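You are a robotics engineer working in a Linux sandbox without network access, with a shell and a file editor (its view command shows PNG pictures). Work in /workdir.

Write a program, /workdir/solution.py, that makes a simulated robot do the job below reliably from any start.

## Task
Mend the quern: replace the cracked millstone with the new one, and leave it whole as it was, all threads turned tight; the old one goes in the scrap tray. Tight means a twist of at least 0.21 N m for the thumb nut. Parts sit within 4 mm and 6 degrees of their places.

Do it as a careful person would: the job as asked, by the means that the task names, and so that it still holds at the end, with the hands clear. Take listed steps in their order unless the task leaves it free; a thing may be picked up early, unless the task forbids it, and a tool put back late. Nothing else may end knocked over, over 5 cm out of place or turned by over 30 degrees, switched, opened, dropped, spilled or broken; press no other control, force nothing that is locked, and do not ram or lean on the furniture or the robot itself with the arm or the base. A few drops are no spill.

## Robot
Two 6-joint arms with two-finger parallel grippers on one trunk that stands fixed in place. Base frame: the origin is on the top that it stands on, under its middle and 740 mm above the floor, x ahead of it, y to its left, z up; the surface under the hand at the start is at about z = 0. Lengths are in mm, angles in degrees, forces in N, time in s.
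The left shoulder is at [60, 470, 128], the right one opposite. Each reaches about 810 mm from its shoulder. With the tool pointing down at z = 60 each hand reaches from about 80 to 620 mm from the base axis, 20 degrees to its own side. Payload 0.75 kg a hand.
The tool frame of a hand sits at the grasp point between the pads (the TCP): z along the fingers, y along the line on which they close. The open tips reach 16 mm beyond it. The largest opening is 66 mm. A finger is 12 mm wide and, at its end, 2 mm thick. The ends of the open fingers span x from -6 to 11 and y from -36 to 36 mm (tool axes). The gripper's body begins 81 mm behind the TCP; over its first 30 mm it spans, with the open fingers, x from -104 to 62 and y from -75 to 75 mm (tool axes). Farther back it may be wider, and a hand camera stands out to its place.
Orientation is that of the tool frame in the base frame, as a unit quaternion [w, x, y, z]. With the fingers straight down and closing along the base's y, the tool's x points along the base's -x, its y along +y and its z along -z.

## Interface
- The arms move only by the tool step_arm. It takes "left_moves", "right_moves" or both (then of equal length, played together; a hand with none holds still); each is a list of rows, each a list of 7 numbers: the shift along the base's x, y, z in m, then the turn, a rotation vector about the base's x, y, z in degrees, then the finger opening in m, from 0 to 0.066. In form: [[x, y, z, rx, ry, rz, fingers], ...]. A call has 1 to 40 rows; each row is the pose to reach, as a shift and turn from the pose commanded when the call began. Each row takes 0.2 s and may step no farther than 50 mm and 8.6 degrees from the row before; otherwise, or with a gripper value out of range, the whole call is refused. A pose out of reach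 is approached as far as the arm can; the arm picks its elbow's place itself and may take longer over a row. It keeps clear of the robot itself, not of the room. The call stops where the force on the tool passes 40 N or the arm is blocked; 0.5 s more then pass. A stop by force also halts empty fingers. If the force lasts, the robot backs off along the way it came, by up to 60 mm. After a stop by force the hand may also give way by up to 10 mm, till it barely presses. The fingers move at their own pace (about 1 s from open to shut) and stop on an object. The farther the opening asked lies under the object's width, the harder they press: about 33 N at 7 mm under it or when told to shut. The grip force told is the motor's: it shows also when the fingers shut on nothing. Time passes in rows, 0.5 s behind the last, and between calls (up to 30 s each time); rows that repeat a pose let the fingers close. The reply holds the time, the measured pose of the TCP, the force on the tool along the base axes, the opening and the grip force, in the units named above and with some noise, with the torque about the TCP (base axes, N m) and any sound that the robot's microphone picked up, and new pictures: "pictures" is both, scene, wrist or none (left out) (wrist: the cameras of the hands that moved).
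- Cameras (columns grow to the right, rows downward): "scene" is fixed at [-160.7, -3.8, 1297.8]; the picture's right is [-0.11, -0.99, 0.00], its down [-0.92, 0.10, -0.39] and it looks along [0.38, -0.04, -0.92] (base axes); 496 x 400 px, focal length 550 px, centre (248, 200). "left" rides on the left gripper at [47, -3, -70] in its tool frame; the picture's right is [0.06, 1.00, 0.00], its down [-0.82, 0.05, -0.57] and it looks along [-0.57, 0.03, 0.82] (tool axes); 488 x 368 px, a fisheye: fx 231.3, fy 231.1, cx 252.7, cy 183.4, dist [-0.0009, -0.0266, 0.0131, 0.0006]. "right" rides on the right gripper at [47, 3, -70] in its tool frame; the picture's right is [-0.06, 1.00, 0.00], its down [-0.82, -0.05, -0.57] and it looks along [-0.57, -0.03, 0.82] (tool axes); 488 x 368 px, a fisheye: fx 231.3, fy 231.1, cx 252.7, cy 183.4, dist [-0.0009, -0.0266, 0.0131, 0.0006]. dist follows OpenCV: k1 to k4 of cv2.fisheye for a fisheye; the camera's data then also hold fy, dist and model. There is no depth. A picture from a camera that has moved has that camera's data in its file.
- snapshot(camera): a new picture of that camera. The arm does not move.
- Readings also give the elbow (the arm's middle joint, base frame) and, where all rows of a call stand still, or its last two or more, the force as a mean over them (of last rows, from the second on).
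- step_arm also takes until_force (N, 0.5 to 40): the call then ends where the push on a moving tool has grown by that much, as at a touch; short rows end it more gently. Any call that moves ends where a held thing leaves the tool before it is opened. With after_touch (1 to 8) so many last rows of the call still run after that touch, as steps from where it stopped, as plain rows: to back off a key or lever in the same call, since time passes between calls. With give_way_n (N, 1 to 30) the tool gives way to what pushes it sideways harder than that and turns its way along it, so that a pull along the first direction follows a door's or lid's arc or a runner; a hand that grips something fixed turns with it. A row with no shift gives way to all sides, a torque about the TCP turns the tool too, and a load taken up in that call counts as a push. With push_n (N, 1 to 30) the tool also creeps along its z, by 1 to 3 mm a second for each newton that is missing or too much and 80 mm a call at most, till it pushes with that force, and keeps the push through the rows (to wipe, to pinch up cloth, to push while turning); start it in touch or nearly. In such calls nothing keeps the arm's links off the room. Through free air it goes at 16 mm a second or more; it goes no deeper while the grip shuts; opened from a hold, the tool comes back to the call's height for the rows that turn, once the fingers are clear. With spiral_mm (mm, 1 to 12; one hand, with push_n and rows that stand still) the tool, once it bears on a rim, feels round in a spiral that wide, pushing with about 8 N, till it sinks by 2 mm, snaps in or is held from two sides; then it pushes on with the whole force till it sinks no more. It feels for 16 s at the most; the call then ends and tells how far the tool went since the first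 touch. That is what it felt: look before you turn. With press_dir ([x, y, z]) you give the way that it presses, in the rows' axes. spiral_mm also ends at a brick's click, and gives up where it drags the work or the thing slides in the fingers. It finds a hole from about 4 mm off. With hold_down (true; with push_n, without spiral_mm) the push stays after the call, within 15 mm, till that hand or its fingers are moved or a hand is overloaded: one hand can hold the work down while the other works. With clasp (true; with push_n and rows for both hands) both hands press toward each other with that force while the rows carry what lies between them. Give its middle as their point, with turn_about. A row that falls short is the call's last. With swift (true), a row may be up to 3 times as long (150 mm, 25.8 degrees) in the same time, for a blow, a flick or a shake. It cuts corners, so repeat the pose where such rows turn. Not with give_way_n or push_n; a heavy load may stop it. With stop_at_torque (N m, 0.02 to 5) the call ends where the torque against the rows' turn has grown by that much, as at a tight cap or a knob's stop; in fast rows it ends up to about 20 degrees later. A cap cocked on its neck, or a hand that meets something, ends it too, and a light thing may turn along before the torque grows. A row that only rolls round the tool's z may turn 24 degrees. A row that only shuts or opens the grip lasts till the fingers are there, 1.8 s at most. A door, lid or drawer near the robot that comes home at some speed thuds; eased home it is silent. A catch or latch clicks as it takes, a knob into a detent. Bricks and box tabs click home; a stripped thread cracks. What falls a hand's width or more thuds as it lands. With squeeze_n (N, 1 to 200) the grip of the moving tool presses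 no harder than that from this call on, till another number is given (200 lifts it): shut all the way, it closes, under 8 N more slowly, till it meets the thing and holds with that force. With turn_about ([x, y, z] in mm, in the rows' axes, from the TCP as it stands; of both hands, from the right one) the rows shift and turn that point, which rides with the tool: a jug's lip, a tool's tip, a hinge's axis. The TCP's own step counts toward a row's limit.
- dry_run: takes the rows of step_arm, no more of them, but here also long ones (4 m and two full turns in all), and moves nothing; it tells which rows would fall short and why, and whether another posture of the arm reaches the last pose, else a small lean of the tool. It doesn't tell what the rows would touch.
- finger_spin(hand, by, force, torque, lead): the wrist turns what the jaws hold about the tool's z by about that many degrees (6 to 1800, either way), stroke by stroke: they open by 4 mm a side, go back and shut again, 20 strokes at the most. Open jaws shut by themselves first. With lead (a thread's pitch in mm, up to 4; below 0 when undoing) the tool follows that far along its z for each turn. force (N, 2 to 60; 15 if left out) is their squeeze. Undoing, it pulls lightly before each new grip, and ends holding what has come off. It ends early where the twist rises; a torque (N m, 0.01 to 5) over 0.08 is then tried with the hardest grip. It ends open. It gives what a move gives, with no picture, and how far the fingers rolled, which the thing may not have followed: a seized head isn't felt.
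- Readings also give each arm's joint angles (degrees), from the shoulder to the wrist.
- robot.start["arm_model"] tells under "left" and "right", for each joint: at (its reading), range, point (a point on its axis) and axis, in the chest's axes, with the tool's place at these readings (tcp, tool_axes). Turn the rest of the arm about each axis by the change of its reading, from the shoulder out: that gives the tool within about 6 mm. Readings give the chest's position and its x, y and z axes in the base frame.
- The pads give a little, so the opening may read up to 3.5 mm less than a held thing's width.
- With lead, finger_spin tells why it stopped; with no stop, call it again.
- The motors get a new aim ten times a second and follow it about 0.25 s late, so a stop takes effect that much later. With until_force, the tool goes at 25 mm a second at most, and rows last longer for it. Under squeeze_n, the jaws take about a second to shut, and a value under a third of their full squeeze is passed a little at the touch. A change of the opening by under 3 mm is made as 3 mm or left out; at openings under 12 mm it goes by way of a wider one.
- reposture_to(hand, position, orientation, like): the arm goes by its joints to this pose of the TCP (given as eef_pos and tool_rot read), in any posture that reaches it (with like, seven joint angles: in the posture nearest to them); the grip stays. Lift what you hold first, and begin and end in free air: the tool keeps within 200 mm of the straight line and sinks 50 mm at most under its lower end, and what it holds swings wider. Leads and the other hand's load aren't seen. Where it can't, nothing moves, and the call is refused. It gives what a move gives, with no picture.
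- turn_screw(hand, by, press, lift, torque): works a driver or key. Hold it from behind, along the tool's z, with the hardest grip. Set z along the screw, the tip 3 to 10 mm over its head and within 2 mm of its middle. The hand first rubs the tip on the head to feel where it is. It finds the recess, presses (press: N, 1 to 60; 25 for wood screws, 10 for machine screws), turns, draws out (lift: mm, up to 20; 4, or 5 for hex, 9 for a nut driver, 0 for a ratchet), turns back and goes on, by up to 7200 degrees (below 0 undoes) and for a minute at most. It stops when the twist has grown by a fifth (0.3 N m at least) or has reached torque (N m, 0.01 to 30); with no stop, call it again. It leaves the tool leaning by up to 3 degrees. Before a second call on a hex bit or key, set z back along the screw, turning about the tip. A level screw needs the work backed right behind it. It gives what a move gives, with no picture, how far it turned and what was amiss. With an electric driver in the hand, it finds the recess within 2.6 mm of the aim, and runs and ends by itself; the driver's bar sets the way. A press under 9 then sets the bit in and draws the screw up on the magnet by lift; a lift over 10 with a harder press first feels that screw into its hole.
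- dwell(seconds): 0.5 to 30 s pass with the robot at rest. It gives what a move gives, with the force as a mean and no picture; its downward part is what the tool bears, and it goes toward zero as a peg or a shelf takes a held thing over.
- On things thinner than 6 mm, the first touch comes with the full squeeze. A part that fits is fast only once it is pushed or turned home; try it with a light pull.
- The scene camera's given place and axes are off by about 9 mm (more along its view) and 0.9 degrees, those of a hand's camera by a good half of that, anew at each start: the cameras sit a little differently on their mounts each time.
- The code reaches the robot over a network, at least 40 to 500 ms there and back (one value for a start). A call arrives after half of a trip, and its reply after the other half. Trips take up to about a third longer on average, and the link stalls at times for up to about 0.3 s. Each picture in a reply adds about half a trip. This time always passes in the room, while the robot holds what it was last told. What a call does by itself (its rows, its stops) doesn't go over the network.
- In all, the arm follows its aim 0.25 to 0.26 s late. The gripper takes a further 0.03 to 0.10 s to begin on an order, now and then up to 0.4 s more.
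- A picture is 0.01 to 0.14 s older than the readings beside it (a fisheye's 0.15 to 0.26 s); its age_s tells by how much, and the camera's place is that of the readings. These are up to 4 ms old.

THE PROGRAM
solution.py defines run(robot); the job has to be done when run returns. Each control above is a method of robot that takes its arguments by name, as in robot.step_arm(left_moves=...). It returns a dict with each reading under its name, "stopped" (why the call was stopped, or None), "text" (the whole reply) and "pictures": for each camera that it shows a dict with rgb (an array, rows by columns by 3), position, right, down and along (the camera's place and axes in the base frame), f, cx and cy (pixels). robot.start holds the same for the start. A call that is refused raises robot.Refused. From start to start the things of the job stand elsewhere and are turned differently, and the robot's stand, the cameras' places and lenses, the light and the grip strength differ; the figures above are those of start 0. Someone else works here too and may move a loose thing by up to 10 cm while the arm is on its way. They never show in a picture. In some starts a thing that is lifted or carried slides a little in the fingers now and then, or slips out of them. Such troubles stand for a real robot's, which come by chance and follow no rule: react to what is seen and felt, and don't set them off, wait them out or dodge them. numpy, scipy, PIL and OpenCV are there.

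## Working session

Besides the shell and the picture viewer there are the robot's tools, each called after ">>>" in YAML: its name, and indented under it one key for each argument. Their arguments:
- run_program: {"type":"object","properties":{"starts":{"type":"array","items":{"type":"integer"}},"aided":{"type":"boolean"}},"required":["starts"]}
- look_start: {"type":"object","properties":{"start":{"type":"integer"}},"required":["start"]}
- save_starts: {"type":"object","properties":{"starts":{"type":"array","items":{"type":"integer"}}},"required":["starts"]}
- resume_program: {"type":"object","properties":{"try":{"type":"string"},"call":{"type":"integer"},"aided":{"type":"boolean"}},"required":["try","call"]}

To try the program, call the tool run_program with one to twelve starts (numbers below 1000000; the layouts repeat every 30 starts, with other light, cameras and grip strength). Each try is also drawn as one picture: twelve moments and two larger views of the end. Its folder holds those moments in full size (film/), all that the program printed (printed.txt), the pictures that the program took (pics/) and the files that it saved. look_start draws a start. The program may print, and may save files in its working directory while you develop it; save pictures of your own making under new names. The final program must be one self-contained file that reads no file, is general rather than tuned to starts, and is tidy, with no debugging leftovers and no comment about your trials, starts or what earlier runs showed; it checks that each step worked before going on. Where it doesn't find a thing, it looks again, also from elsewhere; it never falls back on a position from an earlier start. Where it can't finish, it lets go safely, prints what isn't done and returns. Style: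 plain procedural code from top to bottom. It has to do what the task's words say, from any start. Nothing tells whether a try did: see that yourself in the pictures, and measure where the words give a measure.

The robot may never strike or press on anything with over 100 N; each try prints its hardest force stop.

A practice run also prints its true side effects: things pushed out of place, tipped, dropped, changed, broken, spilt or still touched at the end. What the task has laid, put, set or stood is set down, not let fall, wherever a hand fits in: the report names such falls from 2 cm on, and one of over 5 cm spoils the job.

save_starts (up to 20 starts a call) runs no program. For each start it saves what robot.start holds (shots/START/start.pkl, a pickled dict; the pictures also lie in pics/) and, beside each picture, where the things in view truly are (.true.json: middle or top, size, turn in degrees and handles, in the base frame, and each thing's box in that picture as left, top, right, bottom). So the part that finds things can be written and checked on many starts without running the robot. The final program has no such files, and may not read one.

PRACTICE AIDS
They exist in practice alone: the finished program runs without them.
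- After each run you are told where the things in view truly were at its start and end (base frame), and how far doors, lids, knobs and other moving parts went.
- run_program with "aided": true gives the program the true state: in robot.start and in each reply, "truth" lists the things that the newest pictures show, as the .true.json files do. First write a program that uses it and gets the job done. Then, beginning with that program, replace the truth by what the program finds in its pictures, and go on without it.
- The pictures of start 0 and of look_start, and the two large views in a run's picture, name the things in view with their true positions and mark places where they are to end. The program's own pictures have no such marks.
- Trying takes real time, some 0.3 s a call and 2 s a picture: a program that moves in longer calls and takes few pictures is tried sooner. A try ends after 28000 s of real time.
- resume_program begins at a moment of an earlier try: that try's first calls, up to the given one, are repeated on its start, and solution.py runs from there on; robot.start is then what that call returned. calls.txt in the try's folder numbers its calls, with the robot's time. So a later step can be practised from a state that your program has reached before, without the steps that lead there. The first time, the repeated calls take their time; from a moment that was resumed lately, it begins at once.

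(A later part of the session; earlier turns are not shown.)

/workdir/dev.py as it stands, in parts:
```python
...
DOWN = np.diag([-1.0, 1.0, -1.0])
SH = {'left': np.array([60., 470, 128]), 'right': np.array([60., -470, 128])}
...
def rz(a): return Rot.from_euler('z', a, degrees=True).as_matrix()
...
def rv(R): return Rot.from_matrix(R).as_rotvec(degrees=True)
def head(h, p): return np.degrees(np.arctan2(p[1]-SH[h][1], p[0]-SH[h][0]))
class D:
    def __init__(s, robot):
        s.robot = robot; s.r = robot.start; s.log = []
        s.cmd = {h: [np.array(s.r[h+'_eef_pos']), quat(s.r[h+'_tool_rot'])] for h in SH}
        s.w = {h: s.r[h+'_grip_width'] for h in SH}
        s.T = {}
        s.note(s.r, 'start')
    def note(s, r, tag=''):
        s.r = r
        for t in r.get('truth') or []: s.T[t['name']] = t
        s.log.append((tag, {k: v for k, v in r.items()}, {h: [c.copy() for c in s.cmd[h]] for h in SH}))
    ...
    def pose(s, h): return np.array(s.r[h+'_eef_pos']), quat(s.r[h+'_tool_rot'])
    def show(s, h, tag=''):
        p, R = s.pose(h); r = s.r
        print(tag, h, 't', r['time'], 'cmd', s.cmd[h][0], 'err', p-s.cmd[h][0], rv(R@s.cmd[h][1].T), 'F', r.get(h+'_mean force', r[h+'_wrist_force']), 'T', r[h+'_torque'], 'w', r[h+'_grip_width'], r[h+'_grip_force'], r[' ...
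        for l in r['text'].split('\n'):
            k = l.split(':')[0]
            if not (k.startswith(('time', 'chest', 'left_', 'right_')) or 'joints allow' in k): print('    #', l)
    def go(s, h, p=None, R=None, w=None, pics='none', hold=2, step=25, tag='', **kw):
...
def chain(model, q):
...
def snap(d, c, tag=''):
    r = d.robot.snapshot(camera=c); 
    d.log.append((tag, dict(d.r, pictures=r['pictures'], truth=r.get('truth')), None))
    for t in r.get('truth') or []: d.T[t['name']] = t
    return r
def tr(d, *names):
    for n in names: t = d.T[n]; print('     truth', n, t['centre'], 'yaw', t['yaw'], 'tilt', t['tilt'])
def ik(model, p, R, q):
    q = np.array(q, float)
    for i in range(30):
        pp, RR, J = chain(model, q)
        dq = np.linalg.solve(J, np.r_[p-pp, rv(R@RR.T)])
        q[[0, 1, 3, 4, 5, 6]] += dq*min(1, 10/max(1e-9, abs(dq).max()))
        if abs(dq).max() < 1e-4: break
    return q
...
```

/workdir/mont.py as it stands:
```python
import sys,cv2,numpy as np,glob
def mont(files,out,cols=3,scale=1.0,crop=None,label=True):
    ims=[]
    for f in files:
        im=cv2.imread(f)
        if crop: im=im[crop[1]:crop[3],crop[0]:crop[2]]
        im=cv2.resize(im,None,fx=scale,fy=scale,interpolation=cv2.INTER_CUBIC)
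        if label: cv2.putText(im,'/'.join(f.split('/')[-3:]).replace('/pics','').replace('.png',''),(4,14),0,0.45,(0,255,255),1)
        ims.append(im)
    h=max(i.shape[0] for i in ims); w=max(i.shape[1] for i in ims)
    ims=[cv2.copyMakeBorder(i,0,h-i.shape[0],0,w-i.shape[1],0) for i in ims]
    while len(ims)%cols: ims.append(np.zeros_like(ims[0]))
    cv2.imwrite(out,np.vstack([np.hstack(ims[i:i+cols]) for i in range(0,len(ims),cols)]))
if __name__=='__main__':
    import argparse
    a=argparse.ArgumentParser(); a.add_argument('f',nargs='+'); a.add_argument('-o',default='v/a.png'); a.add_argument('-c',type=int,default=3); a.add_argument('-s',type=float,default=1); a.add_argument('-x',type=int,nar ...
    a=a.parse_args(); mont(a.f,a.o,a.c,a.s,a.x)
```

```bash
cd /workdir; cat > an2.py <<'EOF'
from dev import *
import sys
np.set_printoptions(precision=1)
log=pickle.load(open(sys.argv[1]+'/log.pkl','rb')); h='right'
m=log[0][1]['arm_model'][h]; I=[0,1,3,4,5,6]; q0=None
for tag,r,cmd in log[2:62]:
    q=np.array(r[h+'_joint angles']); qc=ik(m,*cmd[h],q)
    if q0 is None: q0=qc
    print(r['time'],'c',(qc-q0)[I],'q',(q-q0)[I], 'e', (qc-q)[I])
EOF
python3 an2.py runs/006_start0
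```

```text
3.9 c [0. 0. 0. 0. 0. 0.] q [-0.   0.4  0.8  0.   0.3  0.4] e [ 0.  -0.4 -0.8 -0.  -0.3 -0.4]
4.7 c [-0. -0.  0.  0. -0. -0.] q [-0.   0.4  0.8  0.1  0.1 -0. ] e [ 0.  -0.4 -0.8 -0.1 -0.1  0. ]
5.6 c [-0. -0.  0.  0. -0. -0.] q [-0.   0.4  0.7  0.1  0.1 -0. ] e [ 0.  -0.4 -0.7 -0.1 -0.1  0. ]
6.4 c [-0.  -0.5  0.   0.  -0.  -0. ] q [-0.   0.4  0.4  0.1  0.2 -0. ] e [ 0.  -0.9 -0.4 -0.1 -0.2  0. ]
7.2 c [-0. -1.  0.  0. -0.  0.] q [-0.   0.4  0.4  0.2  0.2 -0. ] e [ 0.  -1.4 -0.4 -0.2 -0.2  0. ]
8.1 c [ 0.  -1.5 -0.   0.   0.   0. ] q [-0.   0.4  0.4  0.2  0.3 -0. ] e [ 0.  -1.9 -0.4 -0.2 -0.3  0. ]
8.9 c [ 0. -2.  0.  0. -0. -0.] q [-0.   0.3  0.2  0.   0.4 -0. ] e [ 0.  -2.3 -0.2 -0.  -0.4  0. ]
9.8 c [ 0. -2.  0.  0. -0. -0.] q [-0.   0.2  0.2  0.   0.4 -0. ] e [ 0.  -2.2 -0.2 -0.  -0.4  0. ]
10.8 c [ 0.  -2.5  0.   0.  -0.  -0. ] q [-0.  -0.4  0.2  0.   0.  -0. ] e [ 0.  -2.1 -0.2 -0.  -0.   0. ]
11.7 c [-0. -3. -0.  0.  0. -0.] q [-0.  -0.9  0.2  0.   0.1 -0. ] e [ 0.  -2.1 -0.2 -0.  -0.1  0. ]
12.5 c [ 0.  -2.5  0.   0.  -0.  -0. ] q [-0.  -0.9  0.9  0.  -0.6 -0. ] e [ 0.  -1.6 -0.9 -0.   0.6  0. ]
13.3 c [ 0. -2. -0.  0.  0. -0.] q [-0.  -0.9  0.9  0.  -0.3 -0. ] e [ 0.  -1.1 -0.9 -0.   0.3  0. ]
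14.2 c [ 0.  -1.5  0.   0.  -0.   0. ] q [-0.  -1.   0.9  0.  -0.2 -0. ] e [ 0.  -0.5 -0.9 -0.   0.2  0. ]
15.0 c [ 0. -1.  0. -0. -0.  0.] q [-0.  -0.9  0.9  0.  -0.3 -0. ] e [ 0.  -0.1 -0.9 -0.   0.3  0. ]
15.8 c [ 0.  -0.5  0.   0.  -0.   0. ] q [-0.   0.   0.5  0.1  0.1 -0. ] e [ 0.  -0.5 -0.5 -0.1 -0.1  0. ]
16.7 c [ 0. -0.  0.  0. -0.  0.] q [-0.   0.3  0.5  0.  -0.1 -0. ] e [ 0.  -0.3 -0.5 -0.   0.1  0. ]
17.5 c [ 0. -0.  0. -0. -0.  0.] q [-0.   0.4  0.4 -0.1 -0.1 -0. ] e [ 0.  -0.4 -0.4  0.1  0.1  0. ]
18.4 c [ 0.  -0.  -0.5 -0.  -0.   0. ] q [-0.   0.4  0.1 -0.1  0.1 -0. ] e [ 0.  -0.4 -0.6  0.1 -0.1  0. ]
19.2 c [-0. -0. -1.  0. -0.  0.] q [-0.   0.5 -0.   0.   0.1 -0. ] e [ 0.  -0.5 -1.  -0.  -0.1  0. ]
20.1 c [ 0.  -0.  -1.5  0.  -0.   0. ] q [-0.   0.5 -0.4  0.  -0.3 -0. ] e [ 0.  -0.5 -1.1 -0.   0.3  0. ]
20.9 c [-0. -0. -2.  0. -0. -0.] q [-0.   0.5 -1.2  0.   0.1 -0. ] e [ 0.  -0.5 -0.8 -0.  -0.1  0. ]
21.7 c [-0. -0. -2.  0. -0. -0.] q [-0.   0.5 -1.2  0.1  0.  -0. ] e [ 0.  -0.5 -0.8 -0.1 -0.   0. ]
22.8 c [ 0.  -0.  -2.5  0.  -0.  -0. ] q [-0.   0.6 -2.   0.1  0.2 -0. ] e [ 0.  -0.6 -0.5 -0.1 -0.2  0. ]
23.6 c [ 0. -0. -3.  0. -0. -0.] q [-0.   0.6 -2.   0.  -0.1 -0. ] e [ 0.  -0.6 -1.  -0.   0.1  0. ]
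24.4 c [-0.  -0.  -2.5  0.  -0.  -0. ] q [-0.   0.6 -2.1  0.  -0.1 -0. ] e [ 0.  -0.6 -0.4 -0.   0.1  0. ]
25.3 c [-0. -0. -2.  0. -0. -0.] q [-0.   0.7 -2.   0.1  0.  -0. ] e [ 0.  -0.7  0.  -0.1 -0.   0. ]
26.1 c [-0.  -0.  -1.5  0.  -0.  -0. ] q [-0.   0.7 -1.4  0.1  0.1 -0. ] e [ 0.  -0.7 -0.1 -0.1 -0.1  0. ]
27.1 c [ 0. -0. -1. -0. -0.  0.] q [-0.   0.7 -0.3  0.1 -0.4 -0. ] e [ 0.  -0.7 -0.7 -0.1  0.4  0. ]
28.0 c [ 0.  -0.  -0.5 -0.  -0.   0. ] q [-0.   0.7 -0.3  0.  -0.2 -0. ] e [ 0.  -0.7 -0.2 -0.   0.2  0. ]
28.8 c [ 0. -0.  0. -0. -0. -0.] q [-0.   0.7  0.5  0.1 -0.2 -0. ] e [ 0.  -0.7 -0.5 -0.1  0.2  0. ]
29.7 c [ 0. -0.  0. -0. -0. -0.] q [-0.   0.7  0.5  0.1 -0.2 -0. ] e [ 0.  -0.7 -0.5 -0.1  0.2  0. ]
30.5 c [-0.2 -0.   0.  -0.  -0.  -0. ] q [-0.   0.7  0.5  0.1 -0.2 -0. ] e [-0.2 -0.7 -0.5 -0.1  0.2  0. ]
31.3 c [-0.4 -0.   0.   0.  -0.   0. ] q [-0.2  0.7  0.5  0.1 -0.2 -0. ] e [-0.2 -0.7 -0.5 -0.1  0.2  0. ]
32.1 c [-0.6 -0.   0.   0.  -0.   0. ] q [-0.4  0.7  0.5  0.1 -0.2 -0. ] e [-0.2 -0.7 -0.5 -0.1  0.2  0. ]
33.0 c [-0.8 -0.   0.  -0.  -0.   0. ] q [-0.6  0.7  0.5  0.1 -0.2 -0. ] e [-0.2 -0.7 -0.5 -0.1  0.2  0. ]
33.8 c [-0.8 -0.   0.  -0.  -0.   0. ] q [-0.7  0.7  0.5  0.1 -0.2 -0. ] e [-0.1 -0.7 -0.5 -0.1  0.2  0. ]
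34.7 c [-1. -0.  0. -0. -0.  0.] q [-0.8  0.7  0.5  0.1 -0.2 -0. ] e [-0.2 -0.7 -0.5 -0.1  0.2  0. ]
35.5 c [-1.2 -0.   0.  -0.  -0.  -0. ] q [-1.   0.7  0.5  0.1 -0.2 -0. ] e [-0.2 -0.7 -0.5 -0.1  0.2  0. ]
36.3 c [-1. -0.  0. -0. -0.  0.] q [-1.   0.7  0.5  0.1 -0.2 -0. ] e [ 0.  -0.7 -0.5 -0.1  0.2  0. ]
37.1 c [-0.8 -0.   0.   0.  -0.   0. ] q [-1.   0.7  0.6  0.1 -0.2 -0. ] e [ 0.2 -0.7 -0.6 -0.1  0.2  0. ]
38.0 c [-0.6 -0.   0.  -0.  -0.  -0. ] q [-0.7  0.7  0.6  0.1 -0.2 -0. ] e [ 0.1 -0.7 -0.6 -0.1  0.2  0. ]
38.9 c [-0.4 -0.   0.   0.  -0.  -0. ] q [-0.7  0.7  0.6  0.1 -0.2 -0. ] e [ 0.3 -0.7 -0.6 -0.1  0.2  0. ]
39.7 c [-0.2 -0.   0.  -0.  -0.  -0. ] q [-0.3  0.7  0.6  0.1 -0.2  0.1] e [ 0.1 -0.7 -0.6 -0.1  0.2 -0.1]
40.5 c [ 0. -0.  0. -0. -0.  0.] q [-0.2  0.7  0.6  0.1 -0.2  0.1] e [ 0.2 -0.7 -0.6 -0.1  0.2 -0.1]
41.3 c [ 0. -0.  0. -0. -0.  0.] q [-0.2  0.7  0.6  0.1 -0.2  0.1] e [ 0.2 -0.7 -0.6 -0.1  0.2 -0.1]
42.2 c [ 0.  -0.   0.  -0.4 -0.   0. ] q [-0.2  0.7  0.6 -0.3 -0.2  0.1] e [ 0.2 -0.7 -0.6 -0.1  0.2 -0.1]
43.0 c [-0.  -0.   0.  -0.8 -0.   0. ] q [-0.1  0.7  0.6 -0.7 -0.3  0.1] e [ 0.1 -0.7 -0.6 -0.1  0.3 -0.1]
43.9 c [-0.  -0.   0.  -1.2 -0.   0. ] q [-0.1  0.7  0.6 -1.1 -0.3  0.1] e [ 0.1 -0.7 -0.6 -0.1  0.3 -0.1]
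44.7 c [-0.  -0.   0.  -1.6 -0.   0. ] q [-0.1  0.7  0.7 -1.4 -0.4  0.1] e [ 0.1 -0.7 -0.7 -0.2  0.4 -0.1]
45.5 c [-0.  -0.   0.  -1.6 -0.   0. ] q [-0.1  0.7  0.7 -1.5 -0.4  0.1] e [ 0.1 -0.7 -0.7 -0.1  0.4 -0.1]
46.4 c [-0. -0.  0. -2. -0.  0.] q [-0.1  0.7  0.7 -1.8 -0.4  0.1] e [ 0.1 -0.7 -0.7 -0.2  0.4 -0.1]
47.2 c [-0.  -0.   0.  -2.4 -0.   0. ] q [-0.1  0.7  0.7 -2.2 -0.4  0.1] e [ 0.1 -0.7 -0.7 -0.2  0.4 -0.1]
48.0 c [-0. -0.  0. -2. -0.  0.] q [-0.1  0.7  0.7 -2.2 -0.3  0.1] e [ 0.1 -0.7 -0.7  0.2  0.3 -0.1]
48.9 c [ 0.  -0.   0.  -1.6 -0.   0. ] q [-0.1  0.7  0.7 -1.7 -0.3  0.2] e [ 0.1 -0.7 -0.7  0.1  0.3 -0.2]
49.7 c [-0.  -0.   0.  -1.2 -0.   0. ] q [-0.1  0.7  0.7 -1.2 -0.3  0.1] e [ 0.1 -0.7 -0.7 -0.   0.3 -0.1]
50.6 c [ 0.  -0.   0.  -0.8 -0.   0. ] q [-0.1  0.7  0.7 -1.2 -0.3  0.2] e [ 0.1 -0.7 -0.7  0.4  0.3 -0.2]
51.4 c [ 0.  -0.   0.  -0.4 -0.   0. ] q [-0.1  0.7  0.7 -0.7 -0.3 -0. ] e [ 0.1 -0.7 -0.7  0.3  0.3  0. ]
52.2 c [-0. -0.  0.  0. -0. -0.] q [-0.1  0.7  0.7 -0.2 -0.3 -0. ] e [ 0.1 -0.7 -0.7  0.2  0.3  0. ]
53.1 c [-0. -0.  0.  0. -0. -0.] q [-0.1  0.7  0.7 -0.2 -0.3 -0. ] e [ 0.1 -0.7 -0.7  0.2  0.3  0. ]
53.9 c [ 0.  -0.   0.   0.  -0.4  0. ] q [-0.1  0.7  0.8 -0.1 -0.3 -0. ] e [ 0.1 -0.7 -0.8  0.1 -0.1  0. ]
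```

```bash
cd /workdir; cat >> dev.py <<'EOF'
import io, contextlib
BAND = np.array([0.3, 1.7, 0.6, 0.3, 0.3, 0.5])
IDX = [0, 1, 3, 4, 5, 6]
def twist(p1, R1, p0, R0): return np.r_[p1-p0, rv(R1@R0.T)]
def apply(p, R, v): return p+v[:3], Rot.from_rotvec(v[3:], degrees=True).as_matrix()@R
def jac(d, h): return chain(d.robot_model[h], d.r[h+'_joint angles'])[2]
def raw(d, h, p, R, step=25, turn=7, ease=True, hold=0, pics='none', **kw):
    if not hasattr(d, 'slack'): d.slack = {k: BAND/2 for k in SH}
    p0, R0 = d.cmd[h]; v = twist(p, R, p0, R0); m0 = d.pose(h); q0 = np.array(d.r[h+'_joint angles'])
    n = int(max(1, np.ceil(np.linalg.norm(v[:3])/step), np.ceil(np.linalg.norm(v[3:])/turn)))
    f = np.arange(1, n+1)/n
    if ease and n > 1: f = np.r_[f[:-1], 1-0.4/n, 1-0.1/n, 1]
    f = np.r_[f, np.ones(hold)]
    rows = [[*(v[:3]*k/1000), *(v[3:]*k), min(d.w[h], 66)/1000] for k in f]
    r = d.robot.step_arm(**{h+'_moves': [[float(x) for x in row] for row in rows]}, pictures=pics, **kw)
    d.cmd[h] = [p, R]; d.note(r)
    m = d.robot_model[h]; q1 = np.array(r[h+'_joint angles'])
    dc = (ik(m, p, R, q1)-ik(m, p0, R0, q0))[IDX]; dq = (q1-q0)[IDX]
    s = np.clip(d.slack[h]+dc-dq, 0, BAND)
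    s = np.where((dq > 0.25) & (dc > 0), BAND, np.where((dq < -0.25) & (dc < 0), 0, s))
    d.slack[h] = s
    if r['stopped'] or 'out of reach' in r['text']: d.show(h); d.cmd[h] = list(d.pose(h))
    return r
def servo(d, h, p, R, tol=0.7, tolz=2.0, n=10, verbose=True):
    p = np.array(p, float)
    for i in range(n):
        e = twist(p, R, *d.pose(h))
        if verbose: print('     rest', e)
        if np.hypot(e[0], e[1]) < tol and abs(e[2]) < tolz and np.linalg.norm(e[3:]) < 0.8: return i
        J = jac(d, h); W = np.array([1/tol, 1/tol, 1/tolz, 1.5, 1.5, 1.5])
        best = None
        for off in ((), (1,), (2,), (1, 2)):
            on = [k for k in range(6) if k not in off]
            dq = np.zeros(6); dq[on] = np.linalg.lstsq(W[:, None]*J[:, on], W*e, rcond=None)[0]
            c = np.sum((W*(e-J@dq))**2) + 0.5*(1 in on) + 0.3*(2 in on)
            if best is None or c < best[0]: best = (c, dq)
        dq = best[1]
        add = np.where(dq > 0.03, BAND-d.slack[h], np.where(dq < -0.03, -d.slack[h], 0))
        m = d.robot_model[h]; q = ik(m, *d.cmd[h], d.r[h+'_joint angles']); q0 = q.copy(); q[IDX] += dq+add
        a = chain(m, q0); b = chain(m, q)
        raw(d, h, *apply(*d.cmd[h], twist(b[0], b[1], a[0], a[1])), step=12)
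    print('     NOT settled', twist(p, R, *d.pose(h)))
    return n
def move(d, h, p, R, step=25, **kw):
    return raw(d, h, *apply(*d.cmd[h], twist(np.array(p, float), R, *d.pose(h))), step=step, **kw)
EOF
sed -i 's/s.robot = robot; s.r = robot.start;/s.robot = robot; s.robot_model = robot.start.get("arm_model") or pickle.load(open("\/workdir\/model.pkl","rb")); s.r = robot.start;/' dev.py
python3 -c "
import pickle; pickle.dump(pickle.load(open('shots/0/start.pkl','rb'))['arm_model'],open('model.pkl','wb'))"
cat > solution.py <<'EOF'
import sys; sys.path.insert(0, '/workdir')
from dev import *
def run(robot):
    d = D(robot)
    nut = np.array(d.T['thumb nut']['centre'])
    h = 'right' if nut[1] < 0 else 'left'; o = 'left' if h == 'right' else 'right'
    d.go(o, [250, 300*np.sign(SH[o][1]), 270])
    p = np.array([nut[0], nut[1], 185.]); R = rz(head(h, nut)) @ DOWN
    move(d, h, p+[0, 0, 15], R)
    rng = np.random.default_rng(0); res = []
    for k in range(14):
        t = p + rng.uniform(-1, 1, 3)*(8 if k % 2 else 3)
        print('target', t)
        res.append(servo(d, h, t, R))
    print(res)
EOF
```

```text
(no output)
```

>>> run_program:
  starts: [0,1,6]
  aided: true

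```text
start 0: the program ran to its end; ended at 76 s after 77 calls; force stops 0; side effects: none; picture: runs/007_start0/film.png
truly, at the start (base frame, mm): quern base middle [317.0, -12.0, 75.0], turned -48.0 degrees; millstone middle [303.0, 202.0, 40.0], turned 93.0 degrees; quern crank middle [312.0, -6.0, 140.0], turned -48.0 degrees; thumb nut middle [311.0, -5.0, 130.0], turned -48.0 degrees; cracked millstone middle [311.0, -5.0, 94.0], turned -48.0 degrees; scrap top [244.0, -213.0, 15.0], turned -88.0 degrees; scrap tray middle [244.0, -213.0, 22.0], turned -88.0 degrees; quern board middle [308.0, -18.0, 6.0], turned -88.0 degrees; quern leaflet middle [645.0, -22.0, 133.0], turned -77.0 degrees
truly, at the end (base frame, mm): quern base middle [317.0, -12.0, 75.0], turned -48.0 degrees; millstone middle [303.0, 202.0, 40.0], turned 93.0 degrees; quern crank middle [312.0, -6.0, 140.0], turned -48.0 degrees; thumb nut middle [311.0, -5.0, 130.0], turned -48.0 degrees; cracked millstone middle [311.0, -5.0, 94.0], turned -48.0 degrees; scrap top [244.0, -213.0, 15.0], turned -88.0 degrees; quern board middle [308.0, -18.0, 6.0], turned -88.0 degrees; scrap tray middle [244.0, -213.0, 22.0], turned -88.0 degrees; quern leaflet middle [645.0, -22.0, 133.0], turned -77.0 degrees
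[-7.   8.7 -1.7 -0.1 -0.2 -0.4]
     rest [ 1.5  0.4 -4.7 -0.2  0.6  0.1]
     rest [ 0.1  0.4  1.   0.1 -0.4 -0.2]
target [309.8  -5.5 182.2]
     rest [ 4.1 -5.9 -2.5  0.1 -0.4 -0.2]
     rest [-0.5 -0.4  0.6  0.1  0.1 -0.1]
target [305.   -2.3 187.4]
     rest [-5.3  2.8  5.8  0.1  0.1 -0.1]
     rest [ 1.5  0.6 -4.1 -0.5  0.4 -0.1]
     rest [-0.5 -1.1  4.4 -0.3 -0.  -0.1]
     rest [-0.7  0.4 -0.4 -0.   0.3  0.3]
     rest [ 0.5 -0.8 -0.2 -0.4  0.  -0.5]
     rest [ 0.6 -0.6 -1.4 -0.4 -0.1  0.1]
     rest [-1.1  0.4 -1.5 -0.   0.5  0. ]
     rest [ 0.9 -0.4  3.6 -0.1 -0.3 -0.2]
     rest [-0.4  0.9  3.1  0.1 -0.2 -0.1]
     rest [-1.5  0.9 -2.5 -0.1  0.4  0.3]
     NOT settled [-0.4 -0.2 -2.4 -0.4  0.2  0.1]
target [311.7  -5.7 188. ]
     rest [ 6.3 -3.6 -1.8 -0.4  0.2  0.1]
     rest [-0.6 -0.4  2.4 -0.3 -0.  -0.1]
     rest [ 0.7  0.7  0.5  0.1 -0.1 -0.2]
     rest [ 0.3 -1.3  0.2 -0.3  0.3  0.3]
     rest [ 2.1 -0.1 -1.3 -0.1 -0.2 -0.2]
     rest [-0.3 -0.9  0.3 -0.2  0.3 -0.1]
     rest [ 0.2  1.1  0.7  0.2 -0.   0.1]
     rest [ 0.2  0.7  0.7  0.2 -0.1 -0.2]
     rest [-0.2 -0.8  0.6 -0.2  0.1  0. ]
     rest [ 0.6  0.5  0.7  0.1 -0.1  0. ]
     NOT settled [-0.2  0.   0.7  0.1 -0.1  0. ]
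target [318.7  -2.  187.4]
     rest [ 6.8  3.7  0.1  0.1 -0.1  0. ]
     rest [-0.8 -0.3  1.2  0.1 -0.1  0. ]
     rest [ 0.1 -1.2  2.9  0.3  0.  -0.2]
     rest [ 1.5 -0.2  2.6  0.4 -0.4 -0.1]
     rest [-0.3  0.3  0.5  0.2 -0.4 -0.1]
target [312.1  -5.7 182.8]
     rest [-6.9 -3.4 -4.1  0.2 -0.4 -0.1]
     rest [-0.9  1.6 -5.1 -0.4  0.4  0. ]
     rest [ 0.3  0.3  5.6 -0.1  0.1  0. ]
     rest [ 0.9  0.6 -2.  -0.4  0.   0. ]
     rest [-1.4 -0.4 -2.  -0.5  0.5  0.1]
     rest [-0.4 -1.1 -2.1 -0.5  0.4 -0.2]
     rest [ 0.6  0.2  3.   0.1 -0.1 -0.1]
     rest [-0.2  0.5 -3.5 -0.2  0.1  0.3]
     rest [-0.4 -1.   0.8 -0.4 -0.1 -0.2]
     rest [ 1.2  0.6  3.9  0.4 -0.3  0.1]
     NOT settled [-0.4  0.2 -1.  -0.   0.3 -0.4]
target [314.5  -4.6 182. ]
     rest [ 2.   1.3 -1.8 -0.   0.3 -0.4]
     rest [ 0.1  0.5 -1.4 -0.1 -0.1  0.5]
target [310.9  -2.7 187.6]
     rest [-3.5  2.4  4.2 -0.1 -0.1  0.5]
     rest [-0.8 -0.4  3.9 -0.3  0.3 -0.1]
     rest [-0.2 -0.2  1.8 -0.3  0.3 -0.1]
target [308.7  -3.9 182.1]
     rest [-2.4 -1.4 -3.7 -0.3  0.3 -0.1]
     rest [ 0.2  0.6 -4.   0.5 -0.5  0.3]
     rest [-0.4 -1.4  0.9 -0.2  0.1 -0.4]
     rest [-0.1  1.2  1.1  0.3  0.2  0.3]
     rest [ 0.4  0.2 -0.3 -0.2  0.  -0.1]
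[4, 1, 9, 7, 10, 2, 1, 10, 10, 4, 10, 1, 2, 4]

start 1: the program ran to its end; ended at 53 s after 52 calls; force stops 0; side effects: none; picture: runs/007_start1/film.png
truly, at the start (base frame, mm): quern base middle [320.0, 42.0, 75.0], turned -73.0 degrees; millstone middle [151.0, 163.0, 40.0], turned 151.0 degrees; quern crank middle [318.0, 49.0, 140.0], turned -73.0 degrees; thumb nut middle [317.0, 51.0, 130.0], turned -73.0 degrees; cracked millstone middle [317.0, 51.0, 94.0], turned -73.0 degrees; scrap top [209.0, -151.0, 15.0], turned -94.0 degrees; quern board middle [293.0, 36.0, 6.0], turned -94.0 degrees; scrap tray middle [209.0, -151.0, 22.0], turned -94.0 degrees; quern leaflet middle [655.0, 30.0, 133.0], turned -87.0 degrees
truly, at the end (base frame, mm): quern base middle [320.0, 42.0, 75.0], turned -73.0 degrees; millstone middle [151.0, 163.0, 40.0], turned 151.0 degrees; quern crank middle [318.0, 49.0, 140.0], turned -73.0 degrees; thumb nut middle [317.0, 51.0, 130.0], turned -73.0 degrees; cracked millstone middle [317.0, 51.0, 94.0], turned -73.0 degrees; scrap top [209.0, -151.0, 15.0], turned -94.0 degrees; quern board middle [293.0, 36.0, 6.0], turned -94.0 degrees; scrap tray middle [209.0, -151.0, 22.0], turned -94.0 degrees; quern leaflet middle [655.0, 30.0, 133.0], turned -87.0 degrees
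1]
     rest [ 0.4  1.3  0.8 -0.3 -0.1 -0.5]
     rest [ 0.9 -0.6 -2.8  0.1  0.1  0. ]
     rest [ 0.1 -0.5  2.1 -0.1 -0.1  0.4]
     rest [ 0.4 -0.8  3.2 -0.3 -0.3 -0.3]
     rest [-0.7 -0.3 -0.6 -0.2 -0.1 -0.2]
     rest [-0.2  0.1 -0.7 -0.3 -0.1 -0.1]
target [319.1  48.2 186.4]
     rest [-5.1 -7.8  8.7 -0.3 -0.1 -0.1]
     rest [ 0.5  0.7  3.6 -0.1 -0.2  0.1]
     rest [ 0.   0.4  0.4 -0.1 -0.1  0.1]
target [311.8  56.8 185.7]
     rest [-7.3  9.  -0.3 -0.1 -0.1  0.1]
     rest [ 0.9 -0.9 -2.5 -0.1  0.1 -0.3]
     rest [ 0.4 -0.5 -2.   0.1  0.2  0.3]
     rest [-0.8 -0.9  5.7  0.1 -0.2 -0.1]
     rest [ 1.4 -1.7  4.5 -0.6 -0.1 -0.3]
     rest [ 0.7 -0.8  1.3 -0.1 -0.1  0.3]
     rest [-0.6  0.3 -1.6  0.2  0.1  0.2]
target [315.8  50.5 182.2]
     rest [ 3.4 -6.  -5.1  0.2  0.1  0.2]
     rest [-0.4 -0.4 -1.7  0.2  0.4 -0.2]
target [311.   53.7 187.4]
     rest [-5.2  2.8  3.5  0.2  0.4 -0.2]
     rest [-2.  -0.4 -1.3 -0.4  0.1 -0.4]
     rest [-0.3 -0.4 -0.1  0.1 -0.2  0. ]
target [317.7  50.3 188. ]
     rest [ 6.4 -3.8  0.5  0.1 -0.2  0. ]
     rest [ 0.7  0.4  0.8  0.3 -0.   0.2]
     rest [-1.  -0.7  1.  -0.1  0.2 -0.2]
     rest [ 1.6  0.8  0.9 -0.1  0.1  0.1]
     rest [ 1.9  0.9  1.1  0.1 -0.1  0.5]
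     rest [-1.2  0.3  1.6  0.3  0.1 -0.3]
     rest [ 1.  -0.3  1.6 -0.1 -0.2 -0.2]
     rest [ 0.3  0.4 -2.6  0.   0.   0.1]
     rest [-0.3 -0.1 -0.5 -0.2 -0.   0.1]
target [324.7  54.  187.4]
     rest [ 6.7  3.6 -1.1 -0.2 -0.   0.1]
     rest [ 0.6 -0.   0.9 -0.2 -0.1 -0.1]
target [318.1  50.3 182.8]
     rest [-6.  -3.7 -3.7 -0.2 -0.1 -0.1]
     rest [ 0.7  0.2  0.5 -0.2 -0.1  0.2]
     rest [-2.1 -1.6  1.  -0.2 -0.3 -0.3]
     rest [ 2.5  1.7  1.4 -0.1 -0.2 -0.1]
     rest [-0.8  0.7 -3.  -0.2 -0.   0.1]
     rest [-0.2 -0.8  4.6 -0.3 -0.1  0. ]
     rest [-0.7 -0.3  0.4 -0.1  0.1 -0.3]
     rest [ 0.6  0.5 -1.4  0.2 -0.3  0.4]
     rest [-0.5  0.2 -1.   0.1  0.2 -0.1]
target [320.5  51.4 182. ]
     rest [ 1.9  1.3 -1.8  0.1  0.2 -0.1]
     rest [-0.1 -0.3 -0.6  0.   0.3 -0.1]
target [316.9  53.3 187.6]
     rest [-3.7  1.6  5.   0.   0.3 -0.1]
     rest [ 0.2 -1.5  2.5 -0.5 -0.5 -0.1]
     rest [-0.4  0.9 -2.9  0.1 -0.1  0.1]
     rest [ 0.1  0.  -0.7 -0.1 -0.1  0.1]
target [314.7  52.1 182.1]
     rest [-2.1 -1.2 -6.2 -0.1 -0.1  0.1]
     rest [ 1.1 -1.3  1.7 -0.4 -0.2  0.1]
     rest [-0.2  1.  -4.2  0.3  0.3 -0.3]
     rest [ 1.  -1.   2.8 -0.3  0.   0. ]
     rest [ 0.1 -0.1 -0.7  0.3  0.2  0.1]
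[3, 2, 2, 7, 2, 6, 1, 2, 8, 1, 8, 1, 3, 4]

start 6: the program ran to its end; ended at 82 s after 79 calls; force stops 0; side effects: none; picture: runs/007_start6/film.png
truly, at the start (base frame, mm): quern base middle [243.0, 43.0, 75.0], turned -102.0 degrees; millstone middle [187.0, 289.0, 40.0], turned -146.0 degrees; quern crank middle [245.0, 50.0, 140.0], turned -102.0 degrees; thumb nut middle [245.0, 52.0, 130.0], turned -102.0 degrees; cracked millstone middle [245.0, 52.0, 94.0], turned -102.0 degrees; scrap top [226.0, -149.0, 15.0], turned -83.0 degrees; scrap tray middle [226.0, -149.0, 22.0], turned -83.0 degrees; quern board middle [272.0, 51.0, 6.0], turned -83.0 degrees; quern leaflet middle [615.0, -10.0, 133.0], turned -90.0 degrees
truly, at the end (base frame, mm): quern base middle [243.0, 43.0, 75.0], turned -102.0 degrees; millstone middle [187.0, 289.0, 40.0], turned -146.0 degrees; quern crank middle [245.0, 50.0, 140.0], turned -102.0 degrees; thumb nut middle [245.0, 52.0, 130.0], turned -102.0 degrees; cracked millstone middle [245.0, 52.0, 94.0], turned -102.0 degrees; scrap top [226.0, -149.0, 15.0], turned -83.0 degrees; quern board middle [272.0, 51.0, 6.0], turned -83.0 degrees; scrap tray middle [226.0, -149.0, 22.0], turned -83.0 degrees; quern leaflet middle [615.0, -10.0, 133.0], turned -90.0 degrees
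   rest [-7.7  9.   0.2 -0.2 -0.1  0.2]
     rest [ 0.6  0.2 -2.1  0.1 -0.1 -0.5]
     rest [-0.8 -0.1 -1.1  0.2  0.4  0.2]
     rest [-0.2 -0.2 -0.3  0.4 -0.1  0.3]
target [243.8  51.5 182.2]
     rest [ 3.8 -6.5 -3.8  0.4 -0.1  0.3]
     rest [-0.4 -1.1  4.5 -0.3 -0.2 -0.6]
     rest [-1.4 -0.2  0.2 -0.5 -0.1  0.2]
     rest [-0.3  1.1  0.5 -0.4 -0.3 -0.4]
     rest [ 0.5 -1.4 -3.6  0.5  0.2  0.4]
     rest [-0.5  0.2  5.4 -0.1  0.1 -0.5]
     rest [ 1.5 -1.6  2.9 -0.7 -0.4  0.3]
     rest [-0.3 -0.4 -2.1 -0.4 -0.   0.2]
     rest [-0.7  0.   0.5 -0.1 -0.2 -0.1]
     rest [-0.7 -0.1  0.7 -0.2 -0.3 -0.5]
     NOT settled [-0.6 -0.2  0.9 -0.4  0.3  0.2]
target [239.   54.7 187.4]
     rest [-5.4  3.   6.1 -0.4  0.3  0.2]
     rest [ 0.7  0.6 -2.9  0.2 -0.3 -0.4]
     rest [ 0.7  0.6 -1.8  0.2  0.1  0.5]
     rest [ 0.8 -0.1 -0.5  0.2  0.   0.2]
     rest [-0.5 -0.5  0.5 -0.   0.4 -0.1]
target [245.7  51.3 188. ]
     rest [ 6.2 -3.9  1.1 -0.   0.4 -0.1]
     rest [ 1.5 -1.4  5.4 -0.5 -0.4 -0.1]
     rest [-1.4 -0.7  1.7 -0.2 -0.1  0.3]
     rest [-0.2  0.1 -2.3 -0.2 -0.  -0.2]
     rest [ 1.   1.2  1.5 -0.1 -0.1 -0.1]
     rest [ 0.8 -0.1  1.6 -0.3 -0.2  0.2]
     rest [-0.7 -0.5 -0.7 -0.4 -0.   0. ]
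     rest [ 0.9  0.6 -1.7 -0.1 -0.4 -0.2]
     rest [-0.5  0.3 -1.9 -0.3  0.   0.4]
target [252.7  55.  187.4]
     rest [ 6.5  4.  -2.5 -0.3  0.   0.4]
     rest [ 0.8  1.6 -2.5  0.4  0.  -0.1]
     rest [-0.2 -0.2  0.   0.3  0.2 -0.1]
target [246.1  51.3 182.8]
     rest [-6.8 -3.9 -4.6  0.3  0.2 -0.1]
     rest [ 0.3 -0.6  3.7 -0.3 -0.3 -0.1]
     rest [ 0.7 -1.6  2.8 -0.8 -0.4 -0.1]
     rest [ 0.9  0.7 -5.5  0.2  0.4  0.2]
     rest [-1.3  1.1 -1.7  1.   0.3  0.2]
     rest [ 0.4 -1.1  2.3 -0.4  0.1 -0.2]
     rest [ 1.3 -0.3  1.5 -0.2 -0.4 -0.1]
     rest [-0.5  1.1 -1.3  0.3 -0.   0.4]
     rest [-1.3 -0.4  1.  -0.4  0.2 -0.4]
     rest [ 1.7  0.1  1.3 -0.3 -0.4  0. ]
     NOT settled [-0.1 -0.2  1.1 -0.3 -0.2  0.2]
target [248.5  52.4 182. ]
     rest [ 2.3  0.9  0.3 -0.3 -0.2  0.2]
     rest [-0.3  1.1 -1.4 -0.   0.2  0.3]
     rest [ 0.1  0.2  0.3 -0.4 -0.2  0. ]
target [244.9  54.3 187.6]
     rest [-3.5  2.1  5.9 -0.4 -0.2  0. ]
     rest [ 0.2  0.3 -2.   0.2  0.1 -0.2]
target [242.7  53.1 182.1]
     rest [-2.  -0.9 -7.5  0.2  0.1 -0.2]
     rest [-0.8 -1.3 -0.8  0.4  0.2 -0.2]
     rest [ 0.6 -0.5  2.4  0.1 -0.3  0.5]
     rest [ 0.5  0.6  0.1 -0.3 -0.2 -0.5]
     rest [ 0.   0.1 -0.7 -0.3 -0.1  0.2]
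[10, 5, 5, 5, 8, 3, 10, 4, 8, 2, 10, 2, 1, 4]
```

```bash
cd /workdir; ls runs/005_start0/pics/*.png | tr '\n' ' '; python3 mont.py $(ls runs/005_start0/pics/*.png | grep -v 000_ | tail -6) -c 2 -s 1.5
```

```text
runs/005_start0/pics/000_left.png runs/005_start0/pics/000_right.png runs/005_start0/pics/000_scene.png runs/005_start0/pics/001_left.png runs/005_start0/pics/002_right.png runs/005_start0/pics/013_right.png runs/005_start0/pics/014_left.png runs/005_start0/pics/024_right.png runs/005_start0/pics/025_left.png runs/005_start0/pics/026_right.png runs/005_start0/pics/027_left.png 
```

View /workdir/v/a.png

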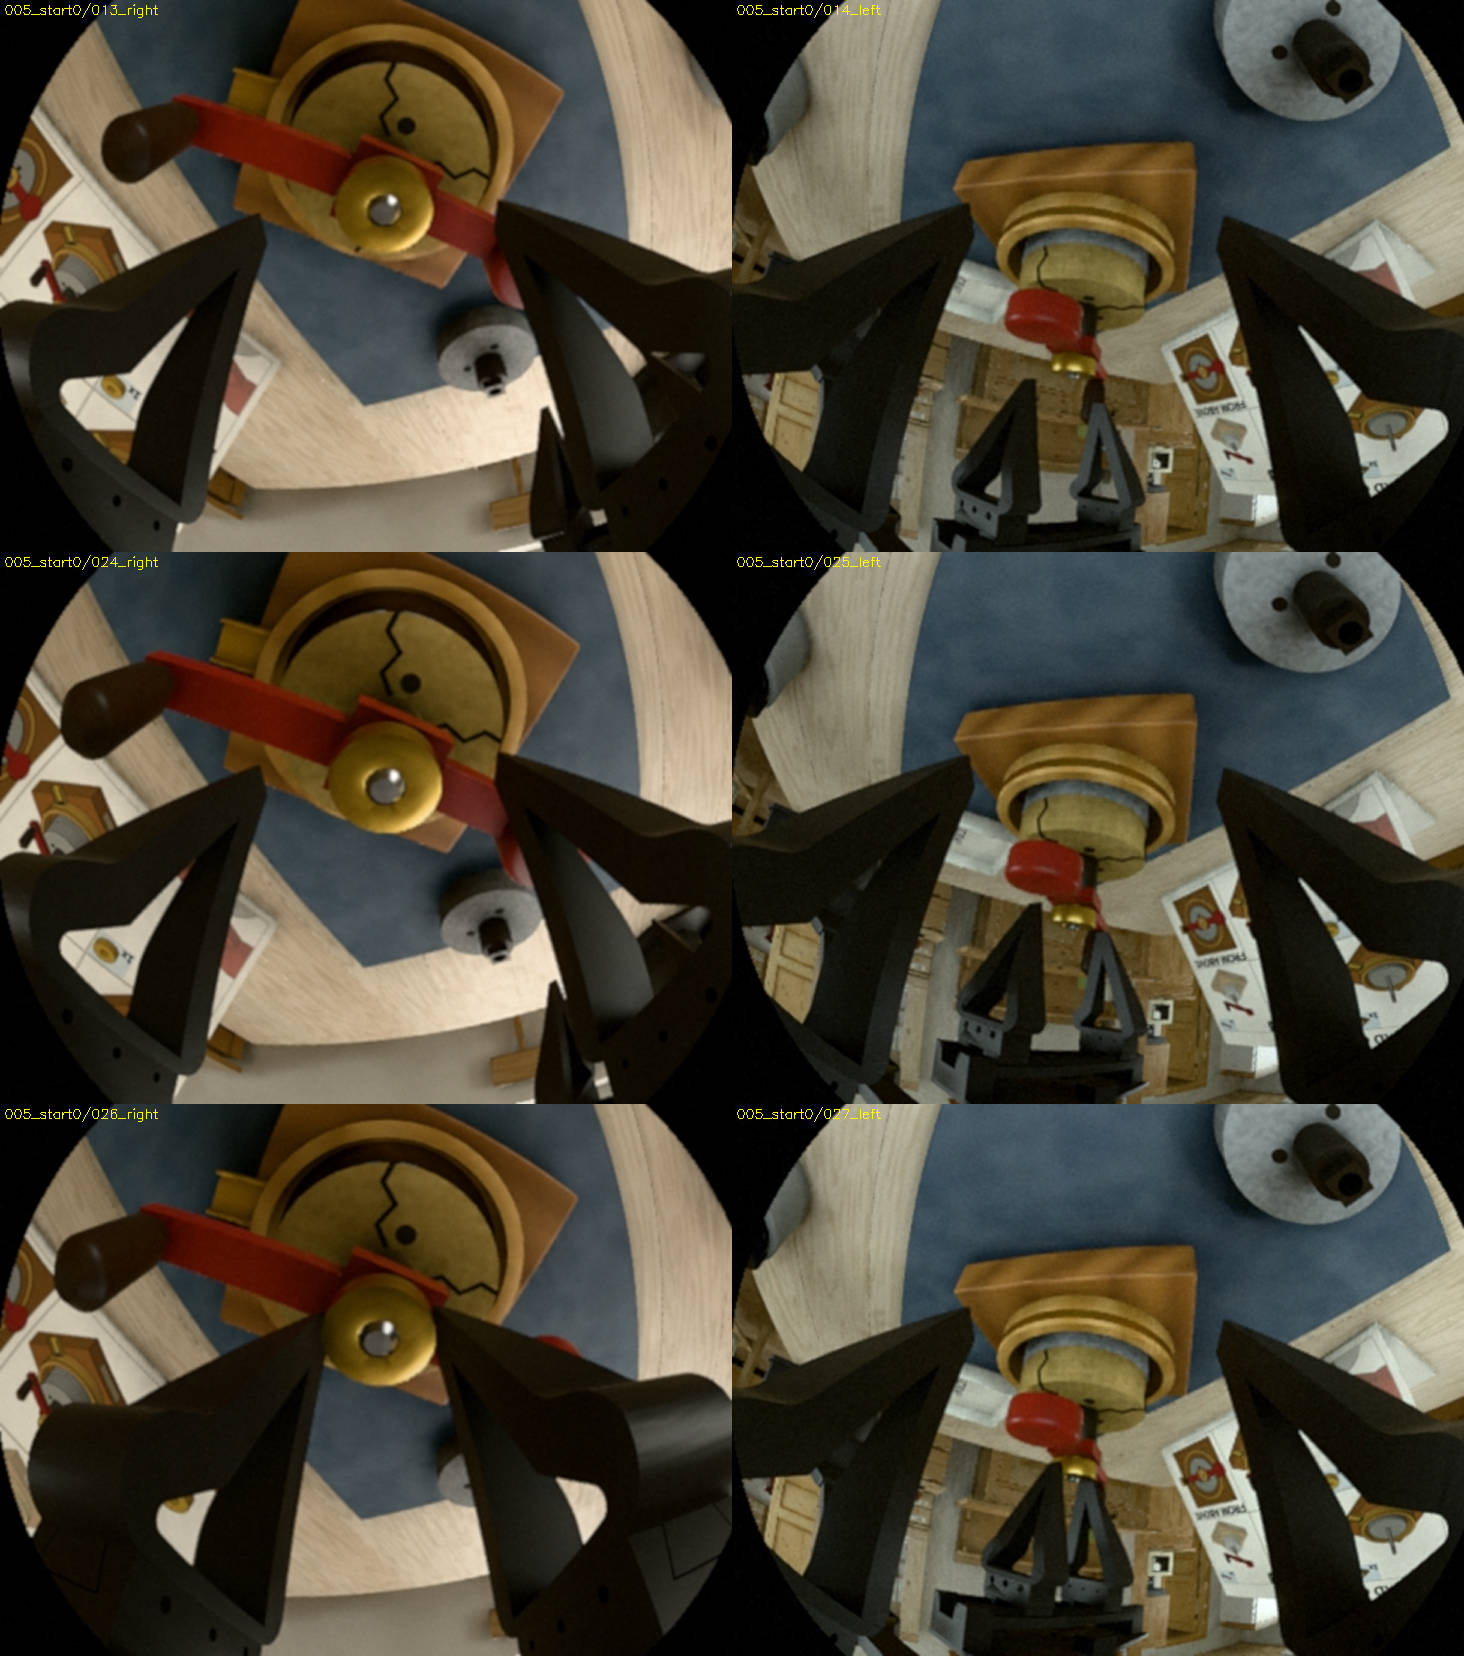

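```bash
cd /workdir; tail -4 runs/005_start0/calls.txt; cat > solution.py <<'EOF'
import sys; sys.path.insert(0, '/workdir')
from dev import *
def run(robot):
    d = D(robot); h = 'right'
    print(list(robot.start))
    for k in range(8):
        r = robot.finger_spin(hand=h, by=-180, force=15, lead=-1.5); d.note(r); d.show(h); snap(d, 'left'); tr(d, 'thumb nut', 'quern crank', 'quern base')
        if k in (0, 7): snap(d, h)
EOF
```

```text
20 23.0 s snapshot
21 23.2 s snapshot
22 26.3 s step_arm
23 26.5 s snapshot
```

>>> resume_program:
  try: "005_start0"
  call: 22
  aided: true

```text
start 0: the program ran to its end; ended at 182 s after 18 calls; force stops 0; side effects: none; picture: runs/008_start0/film.png
truly, at the start (base frame, mm): quern base middle [317.0, -12.0, 75.0], turned -48.0 degrees; millstone middle [303.0, 202.0, 40.0], turned 93.0 degrees; quern crank middle [312.0, -6.0, 140.0], turned -48.0 degrees; thumb nut middle [311.0, -5.0, 130.0], turned -48.0 degrees; cracked millstone middle [311.0, -5.0, 94.0], turned -48.0 degrees; scrap top [244.0, -213.0, 15.0], turned -88.0 degrees; scrap tray middle [244.0, -213.0, 22.0], turned -88.0 degrees; quern board middle [308.0, -18.0, 6.0], turned -88.0 degrees; quern leaflet middle [645.0, -22.0, 133.0], turned -77.0 degrees
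truly, at the end (base frame, mm): quern base middle [317.0, -12.0, 75.0], turned -48.0 degrees; millstone middle [303.0, 202.0, 40.0], turned 93.0 degrees; quern crank middle [313.0, -6.0, 140.0], turned -47.0 degrees; thumb nut middle [311.0, -4.0, 132.0], turned 7.0 degrees; cracked millstone middle [311.0, -4.0, 94.0], turned -48.0 degrees; scrap top [244.0, -213.0, 15.0], turned -88.0 degrees; quern board middle [308.0, -18.0, 6.0], turned -88.0 degrees; scrap tray middle [244.0, -213.0, 22.0], turned -88.0 degrees; quern leaflet middle [645.0, -22.0, 133.0], turned -77.0 degrees
rip shut on nothing
    # fingers rolled: -131.0
    # strokes: 3
    # stopped: the grip shut on nothing
     truth thumb nut [311.0, -4.0, 132.0] yaw 7.0 tilt 0
     truth quern crank [313.0, -6.0, 140.0] yaw -47.0 tilt 0
     truth quern base [317.0, -12.0, 75.0] yaw -48.0 tilt 0
 right t 172.6 cmd [309.8  -4.4 148.2] err [-2.5 -0.6  9.4] [ -0.5   0.3 -34.2] F [-2.47, -4.94, -1.97] T [0.06, 0.02, -0.04] w 0.0 8.5 the jaws are shut, and hold nothing
    # fingers rolled: 0.0
    # strokes: 0
    # stopped: the jaws are shut, and hold nothing
     truth thumb nut [311.0, -4.0, 132.0] yaw 7.0 tilt 0
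     truth quern crank [313.0, -6.0, 140.0] yaw -47.0 tilt 0
     truth quern base [317.0, -12.0, 75.0] yaw -48.0 tilt 0
 right t 174.9 cmd [309.8  -4.4 148.2] err [-2.4 -0.5  9.6] [ -0.5   0.3 -34.2] F [-2.42, -3.9, -1.25] T [0.1, -0.02, -0.01] w 0.0 8.8 the jaws are shut, and hold nothing
    # fingers rolled: 0.0
    # strokes: 0
    # stopped: the jaws are shut, and hold nothing
     truth thumb nut [311.0, -4.0, 132.0] yaw 7.0 tilt 0
     truth quern crank [313.0, -6.0, 140.0] yaw -47.0 tilt 0
     truth quern base [317.0, -12.0, 75.0] yaw -48.0 tilt 0
 right t 177.3 cmd [309.8  -4.4 148.2] err [-2.3 -0.4  9.6] [ -0.5   0.3 -34.2] F [-1.87, -3.56, -1.03] T [0.06, 0.01, 0.01] w 0.0 8.6 the jaws are shut, and hold nothing
    # fingers rolled: 0.0
    # strokes: 0
    # stopped: the jaws are shut, and hold nothing
     truth thumb nut [311.0, -4.0, 132.0] yaw 7.0 tilt 0
     truth quern crank [313.0, -6.0, 140.0] yaw -47.0 tilt 0
     truth quern base [317.0, -12.0, 75.0] yaw -48.0 tilt 0
 right t 179.6 cmd [309.8  -4.4 148.2] err [-2.2 -0.4  9.6] [ -0.5   0.3 -34.2] F [-1.61, -3.05, -0.88] T [0.09, 0.05, 0.0] w 0.0 8.7 the jaws are shut, and hold nothing
    # fingers rolled: 0.0
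    # strokes: 0
    # stopped: the jaws are shut, and hold nothing
     truth thumb nut [311.0, -4.0, 132.0] yaw 7.0 tilt 0
     truth quern crank [313.0, -6.0, 140.0] yaw -47.0 tilt 0
     truth quern base [317.0, -12.0, 75.0] yaw -48.0 tilt 0
 right t 181.9 cmd [309.8  -4.4 148.2] err [-2.2 -0.3  9.6] [ -0.5   0.3 -34.2] F [-1.4, -2.52, -0.79] T [0.04, -0.01, -0.04] w 0.0 8.0 the jaws are shut, and hold nothing
    # fingers rolled: 0.0
    # strokes: 0
    # stopped: the jaws are shut, and hold nothing
     truth thumb nut [311.0, -4.0, 132.0] yaw 7.0 tilt 0
     truth quern crank [313.0, -6.0, 140.0] yaw -47.0 tilt 0
     truth quern base [317.0, -12.0, 75.0] yaw -48.0 tilt 0
```

```bash
cd /workdir; head -26 runs/008_start0/printed.txt | cut -c1-330
```

```text
['stopped', 'text', 'time', 'left_eef_pos', 'left_tool_rot', 'left_wrist_force', 'left_mean force', 'left_torque', 'left_grip_width', 'left_grip_force', 'left_joint angles', 'left_elbow', 'right_eef_pos', 'right_tool_rot', 'right_wrist_force', 'right_mean force', 'right_torque', 'right_grip_width', 'right_grip_force', 'right_joi
 right t 94.2 cmd [309.8  -4.4 148.2] err [-0.9 -2.  -3.7] [ -0.2   0.6 171. ] F [-2.05, -3.64, -1.5] T [0.09, -0.02, 0.0] w 65.6 0.1 
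    # fingers rolled: -152.0
    # strokes: 4
     truth thumb nut [311.0, -5.0, 131.0] yaw 105.0 tilt 0
     truth quern crank [313.0, -6.0, 140.0] yaw -47.0 tilt 0
     truth quern base [317.0, -12.0, 75.0] yaw -48.0 tilt 0
 right t 130.3 cmd [309.8  -4.4 148.2] err [-1.1 -2.3  4.9] [-1.1  0.5 18.9] F [-2.3, -4.28, -1.85] T [0.05, -0.09, -0.01] w 44.5 0.1 
    # fingers rolled: -180.0
    # strokes: 3
     truth thumb nut [311.0, -4.0, 132.0] yaw -75.0 tilt 0
     truth quern crank [313.0, -6.0, 140.0] yaw -47.0 tilt 0
     truth quern base [317.0, -11.0, 75.0] yaw -48.0 tilt 0
 right t 170.3 cmd [309.8  -4.4 148.2] err [-2.6 -0.7  9.3] [ -0.5   0.4 -34.2] F [-2.76, -5.49, -2.14] T [0.11, -0.04, -0.02] w 0.0 8.9 the grip shut on nothing
    # fingers rolled: -131.0
    # strokes: 3
    # stopped: the grip shut on nothing
     truth thumb nut [311.0, -4.0, 132.0] yaw 7.0 tilt 0
     truth quern crank [313.0, -6.0, 140.0] yaw -47.0 tilt 0
     truth quern base [317.0, -12.0, 75.0] yaw -48.0 tilt 0
 right t 172.6 cmd [309.8  -4.4 148.2] err [-2.5 -0.6  9.4] [ -0.5   0.3 -34.2] F [-2.47, -4.94, -1.97] T [0.06, 0.02, -0.04] w 0.0 8.5 the jaws are shut, and hold nothing
    # fingers rolled: 0.0
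    # strokes: 0
    # stopped: the jaws are shut, and hold nothing
     truth thumb nut [311.0, -4.0, 132.0] yaw 7.0 tilt 0
     truth quern crank [313.0, -6.0, 140.0] yaw -47.0 tilt 0
```

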